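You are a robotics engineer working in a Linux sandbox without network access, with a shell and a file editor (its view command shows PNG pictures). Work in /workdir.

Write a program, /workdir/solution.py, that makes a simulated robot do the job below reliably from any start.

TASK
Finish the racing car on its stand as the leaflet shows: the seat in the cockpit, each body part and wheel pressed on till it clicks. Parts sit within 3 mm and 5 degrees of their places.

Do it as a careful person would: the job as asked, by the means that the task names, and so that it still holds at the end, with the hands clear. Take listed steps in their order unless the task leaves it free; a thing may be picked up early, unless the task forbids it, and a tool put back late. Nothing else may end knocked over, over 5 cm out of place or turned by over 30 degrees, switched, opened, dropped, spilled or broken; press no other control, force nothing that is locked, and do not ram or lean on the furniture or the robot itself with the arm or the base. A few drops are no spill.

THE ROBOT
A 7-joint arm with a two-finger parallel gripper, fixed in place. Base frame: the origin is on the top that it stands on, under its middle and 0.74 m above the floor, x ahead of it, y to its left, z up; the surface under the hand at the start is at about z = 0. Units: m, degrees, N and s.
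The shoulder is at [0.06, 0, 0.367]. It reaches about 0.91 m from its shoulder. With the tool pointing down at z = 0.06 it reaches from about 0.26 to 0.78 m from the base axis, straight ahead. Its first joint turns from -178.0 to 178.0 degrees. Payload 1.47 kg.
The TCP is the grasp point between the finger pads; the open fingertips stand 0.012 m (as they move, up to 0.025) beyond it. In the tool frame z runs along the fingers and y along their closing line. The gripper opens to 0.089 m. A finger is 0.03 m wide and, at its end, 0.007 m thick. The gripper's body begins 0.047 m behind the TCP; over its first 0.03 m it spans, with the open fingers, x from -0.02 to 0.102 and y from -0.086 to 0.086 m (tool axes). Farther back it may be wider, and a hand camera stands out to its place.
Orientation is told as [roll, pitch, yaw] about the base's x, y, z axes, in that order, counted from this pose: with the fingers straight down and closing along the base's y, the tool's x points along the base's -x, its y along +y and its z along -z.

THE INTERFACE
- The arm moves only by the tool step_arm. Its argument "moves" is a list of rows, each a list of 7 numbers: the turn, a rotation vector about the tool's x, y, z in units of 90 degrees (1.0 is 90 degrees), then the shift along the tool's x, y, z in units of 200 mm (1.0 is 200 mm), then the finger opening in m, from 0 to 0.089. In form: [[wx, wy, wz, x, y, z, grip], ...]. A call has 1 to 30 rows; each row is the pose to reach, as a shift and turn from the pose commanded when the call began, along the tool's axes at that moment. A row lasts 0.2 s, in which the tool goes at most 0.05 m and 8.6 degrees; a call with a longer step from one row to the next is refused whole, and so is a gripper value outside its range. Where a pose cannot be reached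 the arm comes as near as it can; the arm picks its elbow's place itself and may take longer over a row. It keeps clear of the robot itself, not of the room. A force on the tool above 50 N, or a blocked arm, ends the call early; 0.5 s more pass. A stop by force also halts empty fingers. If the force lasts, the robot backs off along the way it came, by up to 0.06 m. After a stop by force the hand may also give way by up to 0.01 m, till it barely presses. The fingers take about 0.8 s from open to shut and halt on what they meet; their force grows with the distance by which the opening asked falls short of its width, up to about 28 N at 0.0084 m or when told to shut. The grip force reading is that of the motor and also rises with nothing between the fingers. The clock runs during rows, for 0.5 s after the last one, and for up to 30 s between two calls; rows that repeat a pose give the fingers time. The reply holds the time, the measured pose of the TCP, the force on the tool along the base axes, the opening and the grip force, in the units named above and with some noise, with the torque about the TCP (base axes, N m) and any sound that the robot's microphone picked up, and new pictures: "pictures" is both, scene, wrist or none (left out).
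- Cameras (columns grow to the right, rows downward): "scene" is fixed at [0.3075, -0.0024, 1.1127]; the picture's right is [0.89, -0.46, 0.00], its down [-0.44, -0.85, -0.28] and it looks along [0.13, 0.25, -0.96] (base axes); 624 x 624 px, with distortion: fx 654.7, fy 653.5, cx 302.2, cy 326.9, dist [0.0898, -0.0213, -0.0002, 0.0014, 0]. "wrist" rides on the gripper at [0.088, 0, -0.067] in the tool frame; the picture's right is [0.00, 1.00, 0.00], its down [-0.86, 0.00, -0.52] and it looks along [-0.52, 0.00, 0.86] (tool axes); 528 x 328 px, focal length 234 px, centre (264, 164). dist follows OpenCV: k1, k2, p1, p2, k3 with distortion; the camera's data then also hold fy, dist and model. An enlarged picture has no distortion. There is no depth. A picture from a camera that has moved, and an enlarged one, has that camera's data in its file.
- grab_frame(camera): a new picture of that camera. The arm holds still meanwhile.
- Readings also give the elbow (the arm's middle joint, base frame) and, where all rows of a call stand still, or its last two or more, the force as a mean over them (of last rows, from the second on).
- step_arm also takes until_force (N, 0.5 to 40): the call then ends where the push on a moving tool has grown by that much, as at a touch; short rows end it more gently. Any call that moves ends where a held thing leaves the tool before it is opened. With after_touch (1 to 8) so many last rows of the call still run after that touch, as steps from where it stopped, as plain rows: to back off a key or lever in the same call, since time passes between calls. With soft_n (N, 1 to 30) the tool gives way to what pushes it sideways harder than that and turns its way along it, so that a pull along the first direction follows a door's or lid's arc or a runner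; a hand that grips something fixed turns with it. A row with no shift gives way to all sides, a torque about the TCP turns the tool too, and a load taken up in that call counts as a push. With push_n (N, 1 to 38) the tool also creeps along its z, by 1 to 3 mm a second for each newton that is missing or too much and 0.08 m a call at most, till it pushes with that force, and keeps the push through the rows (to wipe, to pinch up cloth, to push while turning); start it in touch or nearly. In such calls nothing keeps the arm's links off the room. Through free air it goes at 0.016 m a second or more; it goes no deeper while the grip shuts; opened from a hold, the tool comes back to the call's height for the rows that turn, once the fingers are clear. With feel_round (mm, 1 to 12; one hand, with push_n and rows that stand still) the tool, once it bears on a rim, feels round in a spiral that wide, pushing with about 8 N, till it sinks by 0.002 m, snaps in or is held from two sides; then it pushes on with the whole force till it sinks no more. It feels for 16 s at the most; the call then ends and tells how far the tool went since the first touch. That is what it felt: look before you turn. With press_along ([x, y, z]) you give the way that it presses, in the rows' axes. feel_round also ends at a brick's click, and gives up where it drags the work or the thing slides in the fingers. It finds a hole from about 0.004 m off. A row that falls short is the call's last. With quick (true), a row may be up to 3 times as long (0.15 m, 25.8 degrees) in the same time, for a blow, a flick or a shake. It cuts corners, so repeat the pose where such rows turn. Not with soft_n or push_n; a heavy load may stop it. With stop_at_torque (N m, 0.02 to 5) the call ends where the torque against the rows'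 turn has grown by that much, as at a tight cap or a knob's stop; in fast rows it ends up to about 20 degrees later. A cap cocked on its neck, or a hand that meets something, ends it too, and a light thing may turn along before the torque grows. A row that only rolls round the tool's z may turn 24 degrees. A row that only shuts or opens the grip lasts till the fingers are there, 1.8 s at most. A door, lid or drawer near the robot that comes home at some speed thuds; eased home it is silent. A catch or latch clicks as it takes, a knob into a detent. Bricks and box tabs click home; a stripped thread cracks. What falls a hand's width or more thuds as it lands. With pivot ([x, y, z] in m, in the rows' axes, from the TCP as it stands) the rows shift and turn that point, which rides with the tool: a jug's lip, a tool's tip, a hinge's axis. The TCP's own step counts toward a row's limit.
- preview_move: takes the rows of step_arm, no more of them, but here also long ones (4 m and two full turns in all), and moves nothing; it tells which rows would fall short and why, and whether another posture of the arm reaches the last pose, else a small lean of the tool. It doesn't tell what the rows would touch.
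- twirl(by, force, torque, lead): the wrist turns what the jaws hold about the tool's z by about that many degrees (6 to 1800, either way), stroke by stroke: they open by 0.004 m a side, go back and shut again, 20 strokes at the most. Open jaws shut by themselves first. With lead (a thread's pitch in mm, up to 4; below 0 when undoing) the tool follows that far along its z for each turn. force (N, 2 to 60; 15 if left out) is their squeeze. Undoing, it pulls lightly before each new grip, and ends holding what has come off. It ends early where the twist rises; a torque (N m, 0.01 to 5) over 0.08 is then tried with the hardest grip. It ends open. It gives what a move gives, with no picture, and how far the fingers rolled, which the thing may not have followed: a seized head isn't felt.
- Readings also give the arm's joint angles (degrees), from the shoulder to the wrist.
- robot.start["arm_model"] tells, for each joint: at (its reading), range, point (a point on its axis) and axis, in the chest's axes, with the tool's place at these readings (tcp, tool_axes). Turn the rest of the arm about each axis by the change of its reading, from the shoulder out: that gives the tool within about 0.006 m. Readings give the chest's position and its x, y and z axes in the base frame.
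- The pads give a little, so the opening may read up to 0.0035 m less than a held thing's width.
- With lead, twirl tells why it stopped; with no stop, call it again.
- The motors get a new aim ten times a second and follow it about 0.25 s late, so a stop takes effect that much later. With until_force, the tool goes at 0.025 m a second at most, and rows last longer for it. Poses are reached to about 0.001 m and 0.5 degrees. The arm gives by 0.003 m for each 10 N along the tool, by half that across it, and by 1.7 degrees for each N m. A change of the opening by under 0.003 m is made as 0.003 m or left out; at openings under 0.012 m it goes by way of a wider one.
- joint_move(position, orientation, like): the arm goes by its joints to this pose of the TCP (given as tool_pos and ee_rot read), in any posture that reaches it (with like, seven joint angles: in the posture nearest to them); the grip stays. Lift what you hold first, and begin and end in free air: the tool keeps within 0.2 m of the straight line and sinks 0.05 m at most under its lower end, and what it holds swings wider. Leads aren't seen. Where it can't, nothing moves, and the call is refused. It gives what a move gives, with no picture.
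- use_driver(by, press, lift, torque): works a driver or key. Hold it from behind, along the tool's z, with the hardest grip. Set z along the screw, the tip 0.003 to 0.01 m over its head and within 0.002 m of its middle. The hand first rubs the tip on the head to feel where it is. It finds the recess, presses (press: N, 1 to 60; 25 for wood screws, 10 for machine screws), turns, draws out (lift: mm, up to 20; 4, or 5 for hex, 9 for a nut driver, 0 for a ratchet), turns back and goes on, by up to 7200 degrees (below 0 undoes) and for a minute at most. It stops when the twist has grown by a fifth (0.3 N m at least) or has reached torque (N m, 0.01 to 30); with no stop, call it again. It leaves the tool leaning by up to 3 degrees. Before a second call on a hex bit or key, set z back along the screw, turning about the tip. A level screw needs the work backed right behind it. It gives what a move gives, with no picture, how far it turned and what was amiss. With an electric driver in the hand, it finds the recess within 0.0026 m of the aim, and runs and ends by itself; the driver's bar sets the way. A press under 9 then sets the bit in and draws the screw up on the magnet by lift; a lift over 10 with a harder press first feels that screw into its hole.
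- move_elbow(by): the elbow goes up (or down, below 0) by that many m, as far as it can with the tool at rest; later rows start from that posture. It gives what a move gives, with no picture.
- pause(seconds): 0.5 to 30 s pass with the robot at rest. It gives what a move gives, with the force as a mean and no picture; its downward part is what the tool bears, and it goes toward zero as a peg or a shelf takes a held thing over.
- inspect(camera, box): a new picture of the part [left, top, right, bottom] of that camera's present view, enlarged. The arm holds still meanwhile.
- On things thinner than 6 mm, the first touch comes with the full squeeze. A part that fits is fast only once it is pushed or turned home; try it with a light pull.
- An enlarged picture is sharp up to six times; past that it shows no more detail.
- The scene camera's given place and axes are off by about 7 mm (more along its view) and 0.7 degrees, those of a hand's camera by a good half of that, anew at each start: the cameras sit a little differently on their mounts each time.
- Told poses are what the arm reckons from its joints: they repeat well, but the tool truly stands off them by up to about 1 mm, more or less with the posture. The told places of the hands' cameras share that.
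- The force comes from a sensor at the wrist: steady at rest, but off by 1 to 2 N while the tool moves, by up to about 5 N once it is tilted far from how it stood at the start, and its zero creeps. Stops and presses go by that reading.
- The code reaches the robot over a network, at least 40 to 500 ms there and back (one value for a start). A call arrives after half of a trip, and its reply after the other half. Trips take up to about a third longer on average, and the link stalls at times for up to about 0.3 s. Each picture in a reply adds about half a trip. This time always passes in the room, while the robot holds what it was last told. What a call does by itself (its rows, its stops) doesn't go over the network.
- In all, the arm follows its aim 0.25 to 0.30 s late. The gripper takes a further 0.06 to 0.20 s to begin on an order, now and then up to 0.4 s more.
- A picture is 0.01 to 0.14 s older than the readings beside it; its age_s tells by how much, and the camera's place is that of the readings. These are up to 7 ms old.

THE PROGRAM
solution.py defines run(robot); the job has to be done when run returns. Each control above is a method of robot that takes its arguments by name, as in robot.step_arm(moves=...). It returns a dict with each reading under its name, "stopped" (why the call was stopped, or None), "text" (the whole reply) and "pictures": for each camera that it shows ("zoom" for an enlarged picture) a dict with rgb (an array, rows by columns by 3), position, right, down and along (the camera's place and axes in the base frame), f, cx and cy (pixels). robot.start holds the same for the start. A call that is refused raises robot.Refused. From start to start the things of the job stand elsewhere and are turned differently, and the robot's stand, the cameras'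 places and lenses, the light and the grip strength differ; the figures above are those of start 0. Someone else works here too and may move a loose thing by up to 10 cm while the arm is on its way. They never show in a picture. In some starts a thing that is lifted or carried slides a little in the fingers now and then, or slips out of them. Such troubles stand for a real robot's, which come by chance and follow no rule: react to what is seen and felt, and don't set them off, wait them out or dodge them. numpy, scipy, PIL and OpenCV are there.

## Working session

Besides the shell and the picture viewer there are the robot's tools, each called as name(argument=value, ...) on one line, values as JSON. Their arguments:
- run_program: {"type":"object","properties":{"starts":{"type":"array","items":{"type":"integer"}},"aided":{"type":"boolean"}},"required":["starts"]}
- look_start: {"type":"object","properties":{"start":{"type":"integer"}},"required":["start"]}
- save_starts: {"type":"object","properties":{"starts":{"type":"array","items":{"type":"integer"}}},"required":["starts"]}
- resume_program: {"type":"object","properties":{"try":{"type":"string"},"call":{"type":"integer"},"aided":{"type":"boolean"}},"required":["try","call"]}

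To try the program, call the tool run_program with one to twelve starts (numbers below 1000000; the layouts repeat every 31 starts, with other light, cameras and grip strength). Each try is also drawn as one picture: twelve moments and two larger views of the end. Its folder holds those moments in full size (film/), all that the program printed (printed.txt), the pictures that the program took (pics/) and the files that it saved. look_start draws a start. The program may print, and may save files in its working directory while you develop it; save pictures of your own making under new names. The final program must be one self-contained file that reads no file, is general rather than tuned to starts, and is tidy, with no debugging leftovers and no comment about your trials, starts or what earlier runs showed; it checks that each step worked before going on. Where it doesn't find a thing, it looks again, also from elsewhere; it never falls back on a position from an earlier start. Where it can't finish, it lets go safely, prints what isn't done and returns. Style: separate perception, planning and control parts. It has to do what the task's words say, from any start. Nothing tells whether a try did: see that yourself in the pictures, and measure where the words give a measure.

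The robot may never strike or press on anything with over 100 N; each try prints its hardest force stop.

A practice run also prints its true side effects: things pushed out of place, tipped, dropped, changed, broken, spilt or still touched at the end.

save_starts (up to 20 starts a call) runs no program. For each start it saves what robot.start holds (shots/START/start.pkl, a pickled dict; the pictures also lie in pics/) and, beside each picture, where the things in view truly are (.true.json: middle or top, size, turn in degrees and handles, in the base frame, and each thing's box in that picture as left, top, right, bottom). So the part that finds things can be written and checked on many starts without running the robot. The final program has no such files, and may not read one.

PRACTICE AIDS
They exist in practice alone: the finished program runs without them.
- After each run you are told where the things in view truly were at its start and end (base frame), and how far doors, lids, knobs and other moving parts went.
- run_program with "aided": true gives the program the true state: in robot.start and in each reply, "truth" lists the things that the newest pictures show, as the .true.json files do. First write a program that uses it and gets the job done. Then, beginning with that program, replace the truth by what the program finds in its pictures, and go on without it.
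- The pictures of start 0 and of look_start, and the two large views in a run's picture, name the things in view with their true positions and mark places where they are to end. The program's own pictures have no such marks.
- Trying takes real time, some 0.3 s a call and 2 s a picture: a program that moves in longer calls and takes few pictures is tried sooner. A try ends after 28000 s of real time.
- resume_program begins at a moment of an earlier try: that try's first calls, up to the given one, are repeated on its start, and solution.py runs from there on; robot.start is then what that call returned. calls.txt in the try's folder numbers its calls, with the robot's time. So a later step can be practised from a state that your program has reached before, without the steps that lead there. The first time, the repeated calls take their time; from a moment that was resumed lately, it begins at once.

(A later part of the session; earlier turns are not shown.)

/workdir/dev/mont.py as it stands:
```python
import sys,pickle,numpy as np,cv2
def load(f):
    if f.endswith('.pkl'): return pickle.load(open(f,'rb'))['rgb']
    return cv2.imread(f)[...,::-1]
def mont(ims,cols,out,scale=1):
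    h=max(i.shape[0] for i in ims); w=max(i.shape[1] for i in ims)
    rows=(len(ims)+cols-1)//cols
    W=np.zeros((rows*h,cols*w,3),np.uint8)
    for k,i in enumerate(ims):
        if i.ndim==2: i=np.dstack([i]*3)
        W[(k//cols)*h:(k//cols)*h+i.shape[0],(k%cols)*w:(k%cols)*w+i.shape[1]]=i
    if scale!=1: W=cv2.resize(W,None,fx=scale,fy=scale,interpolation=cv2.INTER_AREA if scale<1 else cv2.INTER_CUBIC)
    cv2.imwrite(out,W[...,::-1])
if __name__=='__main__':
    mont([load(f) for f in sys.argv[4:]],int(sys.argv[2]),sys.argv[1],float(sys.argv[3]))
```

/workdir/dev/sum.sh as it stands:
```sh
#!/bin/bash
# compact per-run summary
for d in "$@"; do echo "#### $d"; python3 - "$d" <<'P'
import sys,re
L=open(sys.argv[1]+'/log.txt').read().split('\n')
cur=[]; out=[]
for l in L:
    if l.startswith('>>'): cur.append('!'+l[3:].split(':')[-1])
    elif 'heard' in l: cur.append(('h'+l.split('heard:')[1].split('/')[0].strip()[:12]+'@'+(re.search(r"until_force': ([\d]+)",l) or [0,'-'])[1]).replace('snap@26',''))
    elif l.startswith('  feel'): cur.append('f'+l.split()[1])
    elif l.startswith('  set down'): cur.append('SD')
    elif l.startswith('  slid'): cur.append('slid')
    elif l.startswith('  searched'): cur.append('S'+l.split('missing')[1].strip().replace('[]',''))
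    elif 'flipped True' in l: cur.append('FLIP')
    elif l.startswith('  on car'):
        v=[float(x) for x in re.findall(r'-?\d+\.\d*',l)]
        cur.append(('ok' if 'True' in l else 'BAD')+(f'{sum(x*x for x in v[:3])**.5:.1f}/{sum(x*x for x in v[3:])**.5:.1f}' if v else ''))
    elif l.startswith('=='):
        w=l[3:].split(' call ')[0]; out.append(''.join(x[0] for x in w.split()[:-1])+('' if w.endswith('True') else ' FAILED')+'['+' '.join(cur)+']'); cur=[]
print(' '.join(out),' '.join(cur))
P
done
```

run_program(starts=[13,11,23,15,17])

```text
start 13: the program ran to its end; ended at 494 s after 485 calls; force stops 0; side effects: none; picture: runs/026_start13/film.png
truly, at the start (base frame, m): racing seat middle [0.454, -0.112, 0.018], turned -121.0 degrees; front aerofoil middle [0.251, -0.033, 0.008], turned -99.0 degrees; nose cone middle [0.832, -0.057, 0.009], turned 99.0 degrees; left side pod middle [0.45, 0.105, 0.012], turned -114.0 degrees; right side pod middle [0.428, -0.198, 0.012], turned 117.0 degrees; engine cowl middle [0.351, 0.048, 0.018], turned 97.0 degrees; tail spoiler middle [0.59, -0.326, 0.021], turned -142.0 degrees; yellow-ringed slick tyre middle [0.375, 0.155, 0.024], turned -45.0 degrees; red-ringed slick tyre middle [0.322, 0.208, 0.024], turned -45.0 degrees; yellow-ringed slick tyre middle [0.607, -0.077, 0.024], turned -45.0 degrees; red-ringed slick tyre middle [0.661, -0.131, 0.024], turned -45.0 degrees; car leaflet middle [0.642, 0.139, 0.133], turned -47.0 degrees
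truly, at the end (base frame, m): racing seat middle [0.44, -0.012, 0.064], turned -45.0 degrees; front aerofoil middle [0.251, -0.033, 0.008], turned -99.0 degrees; nose cone middle [0.832, -0.057, 0.009], turned 99.0 degrees; left side pod middle [0.45, 0.105, 0.012], turned -114.0 degrees; right side pod middle [0.428, -0.198, 0.012], turned 117.0 degrees; engine cowl middle [0.351, 0.048, 0.018], turned 97.0 degrees; tail spoiler middle [0.59, -0.326, 0.021], turned -142.0 degrees; yellow-ringed slick tyre middle [0.375, 0.155, 0.024], turned -45.0 degrees; red-ringed slick tyre middle [0.322, 0.208, 0.024], turned -45.0 degrees; yellow-ringed slick tyre middle [0.607, -0.077, 0.024], turned -45.0 degrees; red-ringed slick tyre middle [0.661, -0.131, 0.024], turned -45.0 degrees; car leaflet middle [0.642, 0.139, 0.133], turned -47.0 degrees
seat: it isn't home
seat: it is nowhere to be seen
seat: it is nowhere to be seen
seat: it is nowhere to be seen
Not done: seat, right side pod, left side pod, engine cowl, front aerofoil, nose cone, tail spoiler, right front wheel, left front wheel, right rear wheel, left rear wheel

start 11: the program ran to its end; ended at 670 s after 359 calls; force stops 0; side effects: none; picture: runs/026_start11/film.png
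truly, at the start (base frame, m): racing seat middle [0.722, 0.39, 0.018], turned -114.0 degrees; front aerofoil middle [0.085, 0.273, 0.008], turned -77.0 degrees; nose cone middle [0.722, 0.273, 0.009], turned 173.0 degrees; left side pod middle [0.38, 0.124, 0.012], turned 107.0 degrees; right side pod middle [0.561, 0.122, 0.012], turned 100.0 degrees; engine cowl middle [0.203, 0.194, 0.018], turned -99.0 degrees; tail spoiler middle [0.641, 0.047, 0.021], turned 165.0 degrees; yellow-ringed slick tyre middle [0.256, 0.375, 0.024], turned 0.0 degrees; red-ringed slick tyre middle [0.18, 0.375, 0.024], turned 0.0 degrees; yellow-ringed slick tyre middle [0.584, 0.375, 0.024], turned 0.0 degrees; red-ringed slick tyre middle [0.66, 0.375, 0.024], turned 0.0 degrees
truly, at the end (base frame, m): racing seat middle [0.42, 0.299, 0.066], turned 0.0 degrees; front aerofoil middle [0.42, 0.183, 0.041], turned 1.0 degrees; nose cone middle [0.42, 0.225, 0.059], turned 1.0 degrees; left side pod middle [0.392, 0.333, 0.046], turned 0.0 degrees; right side pod middle [0.449, 0.333, 0.046], turned -1.0 degrees; engine cowl middle [0.42, 0.372, 0.068], turned 0.0 degrees; tail spoiler middle [0.42, 0.442, 0.071], turned 0.0 degrees; yellow-ringed slick tyre middle [0.37, 0.233, 0.05], turned -91.0 degrees; red-ringed slick tyre middle [0.371, 0.409, 0.05], turned 90.0 degrees; yellow-ringed slick tyre middle [0.471, 0.233, 0.05], turned 92.0 degrees; red-ringed slick tyre middle [0.47, 0.409, 0.05], turned 91.0 degrees; car leaflet middle [0.478, 0.573, 0.133], turned 1.0 degrees; gear spacer middle [-0.002, 0.285, 0.004], turned 0.0 degrees
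Done: the car is finished

start 23: the program ran to its end; ended at 568 s after 400 calls; force stops 1, the hardest at 50 N; side effects: none; picture: runs/026_start23/film.png
truly, at the start (base frame, m): racing seat middle [0.036, -0.246, 0.018], turned -15.0 degrees; front aerofoil middle [-0.026, -0.309, 0.008], turned -1.0 degrees; nose cone middle [0.233, -0.159, 0.009], turned 76.0 degrees; left side pod middle [0.11, -0.174, 0.012], turned 116.0 degrees; right side pod middle [0.155, -0.367, 0.012], turned 115.0 degrees; engine cowl middle [0.258, -0.361, 0.018], turned -72.0 degrees; tail spoiler middle [0.029, -0.398, 0.021], turned 2.0 degrees; yellow-ringed slick tyre middle [0.275, -0.106, 0.024], turned -90.0 degrees; red-ringed slick tyre middle [0.275, -0.03, 0.024], turned -90.0 degrees; yellow-ringed slick tyre middle [0.275, -0.434, 0.024], turned -90.0 degrees; red-ringed slick tyre middle [0.275, -0.51, 0.024], turned -90.0 degrees; car leaflet middle [0.443, -0.217, 0.133], turned -84.0 degrees
truly, at the end (base frame, m): racing seat middle [0.2, -0.27, 0.056], turned -90.0 degrees; front aerofoil middle [0.084, -0.27, 0.041], turned -90.0 degrees; nose cone middle [0.126, -0.27, 0.059], turned -89.0 degrees; left side pod middle [0.234, -0.241, 0.046], turned -90.0 degrees; right side pod middle [0.234, -0.298, 0.046], turned -90.0 degrees; engine cowl middle [0.273, -0.27, 0.068], turned -90.0 degrees; tail spoiler middle [0.343, -0.27, 0.071], turned -90.0 degrees; yellow-ringed slick tyre middle [0.133, -0.219, 0.05], turned -180.0 degrees; red-ringed slick tyre middle [0.309, -0.22, 0.05], turned -180.0 degrees; yellow-ringed slick tyre middle [0.133, -0.32, 0.05], turned 180.0 degrees; red-ringed slick tyre middle [0.309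, -0.319, 0.05], turned 0.0 degrees; car leaflet middle [0.443, -0.217, 0.133], turned -84.0 degrees
seat: it has been moved
Done: the car is finished

start 15: the program ran to its end; ended at 489 s after 470 calls; force stops 0; side effects: none; picture: runs/026_start15/film.png
truly, at the start (base frame, m): racing seat middle [0.487, 0.4, 0.018], turned 70.0 degrees; front aerofoil middle [0.352, 0.092, 0.008], turned 40.0 degrees; nose cone middle [0.572, 0.079, 0.009], turned -10.0 degrees; left side pod middle [-0.042, 0.358, 0.012], turned 87.0 degrees; right side pod middle [0.533, 0.241, 0.012], turned -91.0 degrees; engine cowl middle [0.187, 0.106, 0.018], turned 165.0 degrees; tail spoiler middle [0.406, 0.203, 0.021], turned 125.0 degrees; yellow-ringed slick tyre middle [0.106, 0.325, 0.024], turned 0.0 degrees; red-ringed slick tyre middle [0.03, 0.325, 0.024], turned 0.0 degrees; yellow-ringed slick tyre middle [0.434, 0.325, 0.024], turned 0.0 degrees; red-ringed slick tyre middle [0.51, 0.325, 0.024], turned 0.0 degrees; car leaflet middle [0.264, 0.532, 0.133], turned -1.0 degrees
truly, at the end (base frame, m): racing seat middle [0.27, 0.252, 0.064], turned 0.0 degrees; front aerofoil middle [0.352, 0.092, 0.008], turned 40.0 degrees; nose cone middle [0.572, 0.079, 0.009], turned -10.0 degrees; left side pod middle [-0.042, 0.358, 0.012], turned 87.0 degrees; right side pod middle [0.533, 0.241, 0.012], turned -91.0 degrees; engine cowl middle [0.187, 0.106, 0.018], turned 165.0 degrees; tail spoiler middle [0.406, 0.203, 0.021], turned 125.0 degrees; yellow-ringed slick tyre middle [0.106, 0.325, 0.024], turned 0.0 degrees; red-ringed slick tyre middle [0.03, 0.325, 0.024], turned 0.0 degrees; yellow-ringed slick tyre middle [0.434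, 0.325, 0.024], turned 0.0 degrees; red-ringed slick tyre middle [0.51, 0.325, 0.024], turned 0.0 degrees; car leaflet middle [0.264, 0.532, 0.133], turned -1.0 degrees; gear spacer middle [-0.152, 0.235, 0.004], turned 0.0 degrees; bearing bridge middle [-0.216, 0.315, 0.006], turned 0.0 degrees; thumb nut middle [-0.21, 0.235, 0.007], turned 180.0 degrees; coupling cup middle [-0.19, 0.165, 0.014], turned 180.0 degrees
seat: it isn't home
seat: no grip is to be had
seat: no grip is to be had
seat: no grip is to be had
seat: no grip is to be had
seat: no grip is to be had
Not done: seat, right side pod, left side pod, engine cowl, front aerofoil, nose cone, tail spoiler, right front wheel, left front wheel, right rear wheel, left rear wheel

start 17: the program ran to its end; ended at 540 s after 404 calls; force stops 0; side effects: none; picture: runs/026_start17/film.png
truly, at the start (base frame, m): racing seat middle [0.529, 0.261, 0.018], turned -90.0 degrees; front aerofoil middle [0.248, 0.306, 0.008], turned -67.0 degrees; nose cone middle [0.563, 0.17, 0.009], turned 70.0 degrees; left side pod middle [0.143, 0.254, 0.012], turned -81.0 degrees; right side pod middle [0.456, 0.039, 0.012], turned 104.0 degrees; engine cowl middle [0.459, 0.173, 0.018], turned -25.0 degrees; tail spoiler middle [0.336, 0.02, 0.021], turned 155.0 degrees; yellow-ringed slick tyre middle [0.156, 0.325, 0.024], turned 0.0 degrees; red-ringed slick tyre middle [0.08, 0.325, 0.024], turned 0.0 degrees; yellow-ringed slick tyre middle [0.484, 0.325, 0.024], turned 0.0 degrees; red-ringed slick tyre middle [0.56, 0.325, 0.024], turned 0.0 degrees
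truly, at the end (base frame, m): racing seat middle [0.32, 0.25, 0.056], turned 0.0 degrees; front aerofoil middle [0.32, 0.133, 0.041], turned 0.0 degrees; nose cone middle [0.32, 0.175, 0.059], turned 0.0 degrees; left side pod middle [0.292, 0.283, 0.046], turned 0.0 degrees; right side pod middle [0.349, 0.283, 0.046], turned 0.0 degrees; engine cowl middle [0.32, 0.322, 0.068], turned 0.0 degrees; tail spoiler middle [0.32, 0.392, 0.071], turned 0.0 degrees; yellow-ringed slick tyre middle [0.27, 0.183, 0.05], turned 90.0 degrees; red-ringed slick tyre middle [0.271, 0.359, 0.05], turned 90.0 degrees; yellow-ringed slick tyre middle [0.371, 0.183, 0.05], turned -90.0 degrees; red-ringed slick tyre middle [0.37, 0.359, 0.05], turned -107.0 degrees; car leaflet middle [0.313, 0.498, 0.133], turned -7.0 degrees
tail spoiler: it has been moved
right rear wheel: the arm was stopped on its way
Done: the car is finished
```

```bash
cd /workdir; dev/sum.sh runs/026_*; grep -h elbow runs/026_start11/log.txt | head -8 | cut -c1-200
```

```text
#### runs/026_start11
s[S f2 f4 ok1.0/1.0] rsp[f2 h ok1.5/1.2] lsp[f2 h ok0.6/0.7] ec[h ok0.9/0.6] fa[h ok0.8/0.9] nc[slid h ok1.8/2.4] ts[h ok1.0/0.3] rfw[f2 h ok0.5/0.0] lfw[f2 h ok1.1/0.2] rrw[h ok0.4/0.0] lrw[h ok1.1/0.1] ! the car is finished
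#### runs/026_start13
s FAILED[S f2 f4 BAD ! it isn't home S['seat'] ! it is nowhere to be seen S['seat'] ! it is nowhere to be seen S['seat'] ! it is nowhere to be seen] ! seat, right side pod, left side pod, engine cowl, front aerofoil, nose cone, tail spoiler, right front wheel, left front wheel, right rear wheel, left rear wheel
#### runs/026_start15
s FAILED[S f2 f4 BAD ! it isn't home S ! no grip is to be had S ! no grip is to be had S ! no grip is to be had S ! no grip is to be had S ! no grip is to be had] ! seat, right side pod, left side pod, engine cowl, front aerofoil, nose cone, tail spoiler, right front wheel, left front wheel, right rear wheel, left rear wheel
#### runs/026_start17
s[S ok0.9/0.4] rsp[f2 h ok1.4/1.4] lsp[h ok1.6/0.8] ec[slid h ok0.3/1.0] fa[SD h ok0.9/0.9] nc[h ok1.2/0.4] ts[! it has been moved S slid h ok1.6/1.1] rfw[FLIP h ok0.5/0.1] lfw[f2 h ok0.5/0.2] rrw[! the arm was stopped on its way h ok0.6/0.1] lrw[FLIP f2 h ok0.8/0.1] ! the car is finished
#### runs/026_start23
s[S ! it has been moved S ok0.9/0.8] rsp[f2 h ok1.3/0.4] lsp[f2 hsnap@6 ok1.7/1.1] ec[slid f2 h ok0.8/2.2] fa[h ok0.9/0.9] nc[hsnap@- f2 ok2.2/3.8] ts[h ok1.2/0.1] rfw[FLIP h ok0.7/0.1] lfw[FLIP h ok0.4/0.2] rrw[h ok0.9/0.2] lrw[f2 h ok0.4/0.3] ! the car is finished
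  elbow [60.0, 11.0, -23.0, 128.0, 6.0, 42.0, 73.0] [0. 0. 0. 0. 0. 0.] t: 28.5
  elbow [51.0, -28.0, -9.0, 137.0, -7.0, 43.0, 5.0] [0. 0. 0. 0. 0. 0.] t: 35.1
  elbow [-5.0, 21.0, 39.0, 138.0, 69.0, 18.0, -126.0] [0. 0. 0. 0. 0. 0.] t: 90.1
  elbow [51.0, 16.0, -21.0, 152.0, -7.0, 3.0, -141.0] [0. 0. 0. 0. 0. 0.] t: 322.6
  elbow [27.0, 67.0, -12.0, 49.0, 12.0, 65.0, 114.0] [0. 0. 0. 0. 0. 0.] t: 355.1
  elbow [4.0, 20.0, 27.0, 137.0, -21.0, 27.0, -43.0] [0. 0. 0. 0. 0. 0.] t: 378.5
  elbow [34.0, 33.0, 16.0, 114.0, -1.0, 25.0, -43.0] [0. 0. 0. 0. 0. 0.] t: 433.7
```

```bash
cd /workdir; for s in 13 11; do awk '/searched/,/== seat/' runs/026_start$s/log.txt | cut -c1-250 | head -27; echo; done; grep -B3 -A3 "passed its limit" runs/026_start23/log.txt | cut -c1-250 | head -20;  grep -B6 "stopped on its way" runs/026_start17/log.txt | cut -c1-330 | head -8
```

```text
  searched; missing []
  pick seat ((0, 1, 0, 0, 0, 0), np.float64(0.0338), [0.0, 0.0, 0.0], True)
  pick seat ((0, 1, 0, 0, 0, 0), np.float64(0.0338), [0.0, 0.0, 0.0], True)
  elbow [5.0, 12.0, -20.0, 140.0, 9.0, 28.0, 8.0] [0. 0. 0. 0. 0. 0.] t: 44.0
  travel -> [-16.27   0.42   0.13 194.72  -0.04   0.01] j [5.0, 12.0, -20.0, 140.0, 9.0, 28.0, 8.0] call 39
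   fit#12 refine seat sup 1.00 moved [ 0.67 -0.94 -0.14 -0.   -0.01  0.13]
  refine seat [ 454.76 -113.38   -0.2    -0.04   -0.02 -120.85]
  pick seat ((0, 1, 0, 0, 0, 0), np.float64(0.0338), [0.0, 0.0, 0.0], True)
   fit#13 refine seat sup 1.00 moved [-0.16  0.03 -0.05  0.    0.02  0.03]
  refine seat [ 454.6  -113.34   -0.26   -0.06   -0.01 -120.82]
   fit#14 load_in seat sup 1.00 moved [ 0.46 -1.07  0.01 -0.05 -0.01  0.33]
  travel -> [ -1.26   0.39   0.13 133.53  -0.19   0.19] j [4.0, 8.0, -6.0, 146.0, 2.0, 26.0, -48.0] call 52
   fit#15 load_in seat sup 0.97 moved [ 0.18 -0.1   0.   -0.03  0.01  0.26]
   fit#16 load_in seat sup 0.93 moved [ 0.2  -0.11  0.   -0.03  0.    0.37]
   fit#0 car_seen_in chassis sup 0.86 moved [ 0.08  0.37 -0.16 -0.01 -0.03 -0.04]
   call 57 step_arm {'until_force': 3.5} stopped in row 5: FORCE | force: [-0.2, -0.3, 0.5] / gripper_width: 0.0201
  push 3.5 True [446.9  -8.8 103.4]
   call 58 step_arm {'push_n': 9.0, 'feel_round': 2, 'press_along': [0.003744012329484301, 0.003585150606794577, 0.9999865644431446]}  | force: [2.0, -0.7, 7.5] / mean force: [-0.19, 0.92, 7.67] / gripper_width: 0.0201 / the tool went since the first
  feel 2 [446.8  -5.1  98.3]
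   call 59 step_arm {'until_force': 3.5} stopped in row 4: FORCE | force: [0.0, -0.6, -0.1] / gripper_width: 0.0201
  push 3.5 True [447.   -5.2  97.9]
   call 60 step_arm {'push_n': 9.0, 'feel_round': 4, 'press_along': [0.050844973901200005, -0.008618079664100626, 0.9986693733823471]}  | force: [2.1, 0.4, 8.7] / mean force: [1.95, 0.4, 7.53] / gripper_width: 0.0201 / the tool went since the first t
  feel 4 [449.8  -2.3  91.6]
   call 61 step_arm {'until_force': 3.5} stopped in row 7: FORCE | force: [0.0, -0.5, 0.7] / gripper_width: 0.0201
  push 3.5 True [450.9  -1.3  88.3]
   fit#0 car_seen_in chassis sup 0.91 moved [ 0.17 -0.02  0.05 -0.04 -0.02 -0.03]
   fit#17 part_on_car seat sup 0.22 moved [-0.21  0.1  -0.79 -0.28 -0.32  0.42]

  searched; missing []
  pick seat ((0, 1, 36, 0, 6, 0), np.float64(0.0338), [0.0, 0.0, 0.0], True)
  pick seat ((0, 1, 36, 0, 6, 0), np.float64(0.0338), [0.0, 0.0, 0.0], True)
  travel -> [ 33.7    0.74   0.12 237.73 -30.44 -19.23] j [46.0, 62.0, -8.0, 65.0, -38.0, 45.0, 92.0] call 40
   fit#12 refine seat sup 1.00 moved [ 0.59 -1.58 -0.11 -0.03 -0.04  0.54]
  refine seat [ 720.88  389.     -0.16    0.04   -0.06 -113.49]
  pick seat ((0, 1, 36, 0, 6, 0), np.float64(0.0338), [0.0, 0.0, 0.0], True)
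   fit#13 refine seat sup 1.00 moved [-0.03  0.17 -0.11 -0.03 -0.03  0.03]
  refine seat [ 720.86  389.16   -0.27    0.05   -0.11 -113.46]
   fit#14 load_in seat sup 0.82 moved [ 0.39  0.74  0.01 -0.01  0.01  0.45]
  elbow [-5.0, 21.0, 39.0, 138.0, 69.0, 18.0, -126.0] [0. 0. 0. 0. 0. 0.] t: 90.1
  travel -> [ 39.86   0.47   0.13 129.13  27.48 -22.75] j [-5.0, 21.0, 39.0, 138.0, 69.0, 18.0, -126.0] call 54
   fit#15 load_in seat sup 0.99 moved [ 0.03  0.04 -0.01 -0.01 -0.   -0.09]
   fit#16 load_in seat sup 0.99 moved [ 0.07  0.07 -0.01 -0.01 -0.   -0.11]
   fit#0 car_seen_in chassis sup 0.80 moved [0.21 0.94 0.26 0.   0.01 0.  ]
   call 59 step_arm {'until_force': 3.5} stopped in row 4: FORCE | force: [0.2, -0.4, 0.6] / gripper_width: 0.0198
  push 3.5 True [418.4 300.1 108.9]
   call 60 step_arm {'push_n': 9.0, 'feel_round': 2, 'press_along': [-0.5823207711800843, -0.0034388335025346125, 0.8129518398259359]} stopped in row 18: it sank and bears again, or is held from two sides | force: [0.2, -0.1, 1.3] / mean force: [-0.0
  feel 2 [419.1 306.1 101.5]
   call 61 step_arm {'until_force': 3.5} stopped in row 3: FORCE | force: [0.4, 0.0, 0.9] / gripper_width: 0.0198
  push 3.5 True [419.1 306.  101.5]
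   call 62 step_arm {'push_n': 9.0, 'feel_round': 4, 'press_along': [-0.5823292707152385, 0.0036598583846095523, 0.8129447865045096]} stopped in row 30: it sank and bears again, or is held from two sides | force: [0.8, 0.2, 1.0] / mean force: [0.29, 
  feel 4 [418.6 309.6  95.2]
   call 63 step_arm {'until_force': 3.5} stopped in row 2: FORCE | force: [0.7, 0.0, 1.1] / gripper_width: 0.0198
  push 3.5 True [418.6 309.5  95.2]
   fit#0 car_seen_in chassis sup 0.89 moved [ 0.13  0.95  0.23 -0.01  0.05  0.02]
   fit#17 part_on_car seat sup 0.65 moved [-0.35  0.01 -0.14 -0.19  0.87 -0.32]

  push 6.0 True [ 233.6 -301.6   61.2]
   call 104 step_arm {'until_force': 26.0} stopped in row 12: FORCE | force: [-0.6, -2.5, 0.7] / gripper_width: 0.0568 / heard: snap
  push 26.0 True [ 233.8 -302.    59.6]
   call 106 step_arm {} stopped in row 3: the force on the tool passed its limit at 50 N (the readings are from after the stop) | force: [0.5, 0.1, 0.1] / gripper_width: 0.0624 / stops so far: 1, the hardest at 50 N
   fit#0 car_seen_in car sup 0.60 moved [-0.51  0.61 -0.57 -0.   -0.09 -0.05]
   fit#30 part_on_car right pod sup 1.00 moved [ 0.01  0.04 -0.56  0.21 -0.11 -0.13]
  on car True [-0.56 -0.45 -1.1   0.3  -0.12 -0.18]
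   fit#0 car_seen_in car sup 0.98 moved [ 0.15 -0.34 -0.07  0.01 -0.09  0.05]
   fit#77 part_on_car front wheel sup 0.97 moved [ 0.12  0.12  0.42 -0.02  0.3  -0.01]
  on car True [-0.34  0.27  0.25  0.   -0.21  0.04]
== left front wheel True call 338 t 452.1
  pick rear wheel ((0, -1, 0, 0, 0, 0), np.float64(0.0558), [0.0, 0.0, 0.0], True)
  ~ follow short [ 0.56  0.99 -4.44  0.4   0.4   0.01] t: 458.9 / tool_pos: [0.565, 0.323, 0.1266] / ee_rot: [-0.4, 0.4, 179.9] / force: [0.4, 0.2, 0.1] / mean force: [0.36, 0.14, 0.09] / moment: [-0.03, 0.06, -0.01] / gripper_width: 0.0696 / finger_force: 0.0 / joint angles: [24.6, 39.5, 9.4, 96.2, -8.3, 44.5, 37.9] / elbow: [0
  ! travel the arm was stopped on its way
>> right rear wheel: the arm was stopped on its way
```

```bash
cd /workdir; for r in 025_start13 024_start13 026_start15 025_start16 025_start19 024_start19 021_start4; do echo $r; awk '/searched/,/== seat/' runs/$r/log.txt | grep -E "load_in|car_seen|push 3|feel|on car" | sed "s/.*'feel_round': \([0-9]\).*]}/F\1/" | cut -c1-290 | head -12; done; grep -A4 "on car" runs/026_start13/log.txt | head -5
```

```text
025_start13
   fit#14 load_in seat sup 1.00 moved [ 0.89 -0.78  0.02 -0.04 -0.03 -0.24]
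   fit#15 load_in seat sup 0.97 moved [ 0.18  0.03  0.   -0.03  0.   -0.05]
   fit#16 load_in seat sup 0.95 moved [ 0.2   0.09  0.   -0.02 -0.01 -0.01]
   fit#0 car_seen_in chassis sup 0.92 moved [ 0.51 -0.11 -0.05 -0.02 -0.01 -0.02]
  push 3.5 True [447.3  -8.7 103.5]
F2 stopped in row 27: it sank and bears again, or is held from two sides | force: [-0.3, -0.1, 1.1] / mean force: [0.36, 0.12, 6.15] / gripper_width: 0.0201 / the tool went since the first touch: [-0.0011, 0.0017, -0.0179]
  feel 2 [446.4  -6.7  85.3]
  push 3.5 True [446.7  -6.7  85.3]
   fit#0 car_seen_in chassis sup 0.98 moved [ 0.25 -0.02  0.19 -0.01 -0.02 -0.01]
  on car True [ 0.65  0.39  0.28 -0.08 -0.23  0.21]
024_start13
   fit#14 load_in seat sup 0.92 moved [ 0.24 -0.99  0.01 -0.03 -0.    0.18]
   fit#15 load_in seat sup 0.89 moved [ 0.25 -0.07 -0.01 -0.03  0.02  0.02]
   fit#16 load_in seat sup 0.84 moved [ 0.27  0.01 -0.01 -0.02  0.02  0.01]
   fit#0 car_seen_in chassis sup 0.91 moved [ 0.2   0.01  0.03 -0.   -0.04 -0.02]
  push 3.5 True [446.6  -8.4 103.3]
F2 stopped in row 26: it sank and bears again, or is held from two sides | force: [-0.5, 0.0, 1.5] / mean force: [0.16, -0.01, 5.93] / gripper_width: 0.0201 / the tool went since the first touch: [-0.0014, 0.0016, -0.0178]
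  feel 2 [445.8  -6.7  85.1]
  push 3.5 True [446.3  -6.7  85.1]
   fit#0 car_seen_in chassis sup 0.98 moved [ 0.08 -0.04  0.08 -0.02 -0.04 -0.01]
  on car True [ 0.6   0.24  0.13 -0.1  -0.49  0.54]
   fit#35 load_in left pod sup 0.80 moved [-1.47 -0.47 -0.   -0.    0.   -0.74]
  push 3.5 True [ 479.1 -146.8   28.1]
026_start15
   fit#15 load_in seat sup 0.66 moved [-0.07 -0.58  0.   -0.02  0.   -0.29]
   fit#16 load_in seat sup 1.00 moved [ 0.17 -0.05 -0.01 -0.02  0.03  0.07]
   fit#17 load_in seat sup 1.00 moved [ 0.2  -0.06 -0.01 -0.03  0.03 -0.07]
   fit#0 car_seen_in chassis sup 0.95 moved [-0.29  0.1   0.16  0.02 -0.01  0.01]
  push 3.5 True [270.7 259.6 103.5]
F2 stopped in row 30: it sank and bears again, or is held from two sides | force: [0.3, -0.1, 1.1] / mean force: [0.53, 0.65, 7.69] / gripper_width: 0.02 / the tool went since the first touch: [-0.0012, 0.0013, -0.0058]
  feel 2 [269.7 261.4  97.6]
  push 3.5 True [269.9 261.6  97.7]
F4 stopped in row 30: it sank and bears again, or is held from two sides | force: [0.4, -0.2, 1.1] / mean force: [0.93, 1.56, 7.37] / gripper_width: 0.02 / the tool went since the first touch: [-0.0005, 0.003, -0.0065]
  feel 4 [269.5 265.2  90.1]
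  push 3.5 True [269.6 265.6  90. ]
   fit#0 car_seen_in chassis sup 0.89 moved [-0.4   0.12  0.22 -0.   -0.02 -0.01]
025_start16
   fit#14 load_in seat sup 0.74 moved [ 0.01 -0.22  0.   -0.01  0.01 -0.15]
   fit#15 load_in seat sup 0.98 moved [ 0.07 -0.1  -0.02 -0.04  0.05  0.1 ]
   fit#16 load_in seat sup 0.98 moved [ 0.08 -0.09 -0.02 -0.02  0.05  0.14]
   fit#0 car_seen_in chassis sup 0.95 moved [-0.02 -0.16  0.09  0.01 -0.02  0.01]
  push 3.5 True [421.6 260.2 103.4]
F2 stopped in row 30: it sank and bears again, or is held from two sides | force: [0.2, -0.4, 1.5] / mean force: [0.07, -0.33, 6.48] / gripper_width: 0.0199 / the tool went since the first touch: [-0.0024, -0.0018, -0.0181]
  feel 2 [419.8 259.2  85.4]
  push 3.5 True [420.2 259.6  85.4]
   fit#0 car_seen_in chassis sup 0.98 moved [-0.11 -0.21 -0.05  0.03 -0.02 -0.02]
  on car True [ 0.54 -0.    0.04 -0.15 -0.48  0.59]
   fit#38 load_in cowl sup 0.92 moved [-0.97 -0.22 -0.06 -0.05 -0.06  0.08]
   fit#39 load_in cowl sup 0.88 moved [ 0.14 -0.17 -0.02  0.01  0.01  0.15]
025_start19
   fit#14 load_in seat sup 0.98 moved [-0.18 -0.46 -0.   -0.04  0.02 -0.82]
   fit#15 load_in seat sup 0.95 moved [ 0.11  0.05 -0.   -0.02  0.01  0.53]
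   fit#16 load_in seat sup 0.98 moved [ 0.15  0.08 -0.01 -0.03  0.01  0.44]
   fit#0 car_seen_in chassis sup 0.94 moved [-0.54  0.7  -0.03 -0.04  0.02  0.02]
  push 3.5 True [421.6 309.4 103.3]
F2 stopped in row 30: it sank and bears again, or is held from two sides | force: [-0.2, 0.4, 1.6] / mean force: [-0.19, -0.61, 7.32] / gripper_width: 0.02 / the tool went since the first touch: [-0.002, -0.0005, -0.0179]
  feel 2 [420.4 309.7  84.9]
  push 3.5 True [420.6 309.8  85. ]
   fit#0 car_seen_in chassis sup 0.97 moved [-0.49  0.6  -0.06 -0.03  0.01 -0.02]
  on car True [-0.15  0.72  0.17 -0.15 -0.25  0.36]
   fit#24 load_in right pod sup 0.86 moved [ 0.42  1.56 -0.02 -0.01  0.03  0.92]
  push 3.5 True [479.9 180.8  27.2]
024_start19
   fit#14 load_in seat sup 1.00 moved [-0.76 -1.05 -0.02 -0.01  0.04 -1.23]
   fit#15 load_in seat sup 0.98 moved [ 0.22  0.01 -0.02  0.01  0.04  0.62]
   fit#16 load_in seat sup 0.97 moved [ 0.24 -0.01 -0.02 -0.    0.03  0.63]
   fit#0 car_seen_in chassis sup 0.90 moved [-0.56  0.32 -0.07  0.    0.01  0.03]
  push 3.5 True [421.7 309.7 103.4]
F2 stopped in row 26: it sank and bears again, or is held from two sides | force: [-0.3, 0.1, 1.0] / mean force: [-0.03, -0.75, 6.36] / gripper_width: 0.02 / the tool went since the first touch: [-0.0023, -0.0007, -0.0179]
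  feel 2 [420.2 309.6  85.2]
  push 3.5 True [420.5 309.7  85.2]
   fit#0 car_seen_in chassis sup 0.98 moved [-0.58  0.13  0.05 -0.02  0.02 -0.02]
  on car True [ 0.01  0.3   0.26 -0.16 -0.37  0.59]
   fit#29 load_in right pod sup 1.00 moved [ 0.1  -0.72  0.04 -0.01  0.01 -0.28]
   fit#30 load_in right pod sup 0.99 moved [ 0.07  0.   -0.01 -0.01 -0.    0.14]
021_start4
   fit#18 load_in seat sup 0.95 moved [-0.2   0.03 -0.01  0.05  0.03  0.05]
   fit#19 load_in seat sup 0.97 moved [ 0.27 -0.08 -0.02  0.05  0.06  0.14]
   fit#20 load_in seat sup 0.98 moved [ 0.3   0.01 -0.02  0.03  0.05 -0.05]
   fit#0 car_seen_in chassis sup 0.94 moved [-0.06 -0.1   0.09  0.01  0.02 -0.02]
  push 3.5 True [419.8 304.4 103. ]
F2  | force: [-1.8, -0.5, 6.0] / mean force: [-2.01, -2.61, 7.33] / gripper_width: 0.0201 / the tool went since the first touch: [-0.0001, -0.0002, 0.0]
  feel 2 [420.1 304.5  84.8]
  push 3.5 True [419.4 304.5  85. ]
   fit#0 car_seen_in chassis sup 0.96 moved [-0.43  0.19 -0.07  0.06  0.04 -0.02]
  on car True [ 0.09  0.27  0.65  0.08 -0.82  1.06]
  on car False None
>> seat: it isn't home
  travel -> [ -0.19   0.44   0.42 180.     0.   -27.  ] j [2.0, -27.0, -2.0, 138.0, -2.0, 43.0, 1.0] call 67
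   facing eye -0.42 gold 0.00 flipped False
   rec#18 [0.373, 0.158, 0.015] ('front wheel', [0.3749, 0.1554, 0.021], 135.0, 1.0, 0.88)
```

```bash
cd /workdir/dev; python3 mont.py ../v/a.png 3 0.8 ../runs/026_start13/o016.jpg ../runs/026_start13/o017.jpg ../runs/026_start15/o017.jpg ../runs/026_start11/o016.jpg ../runs/026_start11/o017.jpg ../runs/025_start13/o017.jpg
```

```text
(no output)
```

View /workdir/v/a.png

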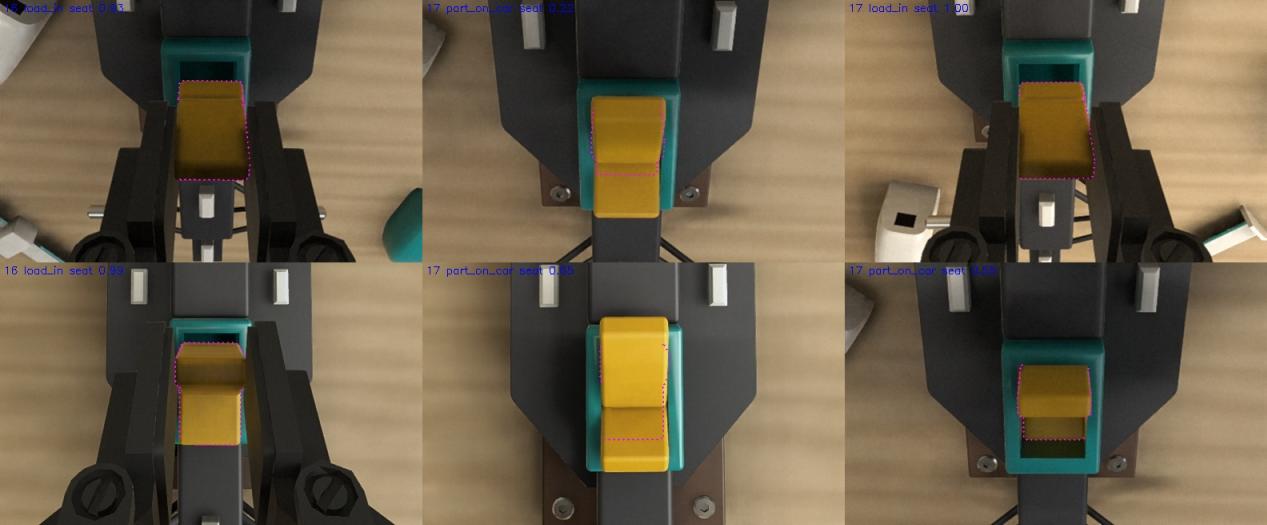

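```bash
cd /workdir; ls; ls dev dev/src; wc -l dev/src/*; cat dev/src/70_job.py
```

```text
dev
pics
runs
shots
solution.py
src
start0
v
dev:
base.py
build.sh
cal0.py
cal17.npy
cal25.npy
chassis.pkl
cowl.pkl
e1.py
e2.py
e_common.py
exp_head.py
exp_survey.py
fit_chassis.py
fit_more.py
fit_parts.py
fits.py
foil.pkl
hooks.py
layouts.py
lib.py
m2.py
mont.py
nose.pkl
overlay_scene.py
pod.pkl
rtyre.pkl
seat.pkl
spoiler.pkl
src_v1
src_v2
src_v3
subst.py
sum.sh
t1.py
t2.py
t_chassis.py
t_mc.py
t_parts.py
t_plan.py
t_route.py
t_tint.py
t_why.py
t_why2.py
t_why3.py
t_why4.py
tints.py
ytyre.pklls: cannot access 'dev/src': No such file or directory
wc: 'dev/src/*': No such file or directory
cat: dev/src/70_job.py: No such file or directory
```

```bash
cd /workdir; cat dev/src/10_geometry.py dev/src/20_shapes.py
```

```text
cat: dev/src/10_geometry.py: No such file or directory
cat: dev/src/20_shapes.py: No such file or directory
```

```bash
cd /workdir; cat dev/src/60_arm.py dev/src/45_lookout.py
```

```text
cat: dev/src/60_arm.py: No such file or directory
cat: dev/src/45_lookout.py: No such file or directory
```

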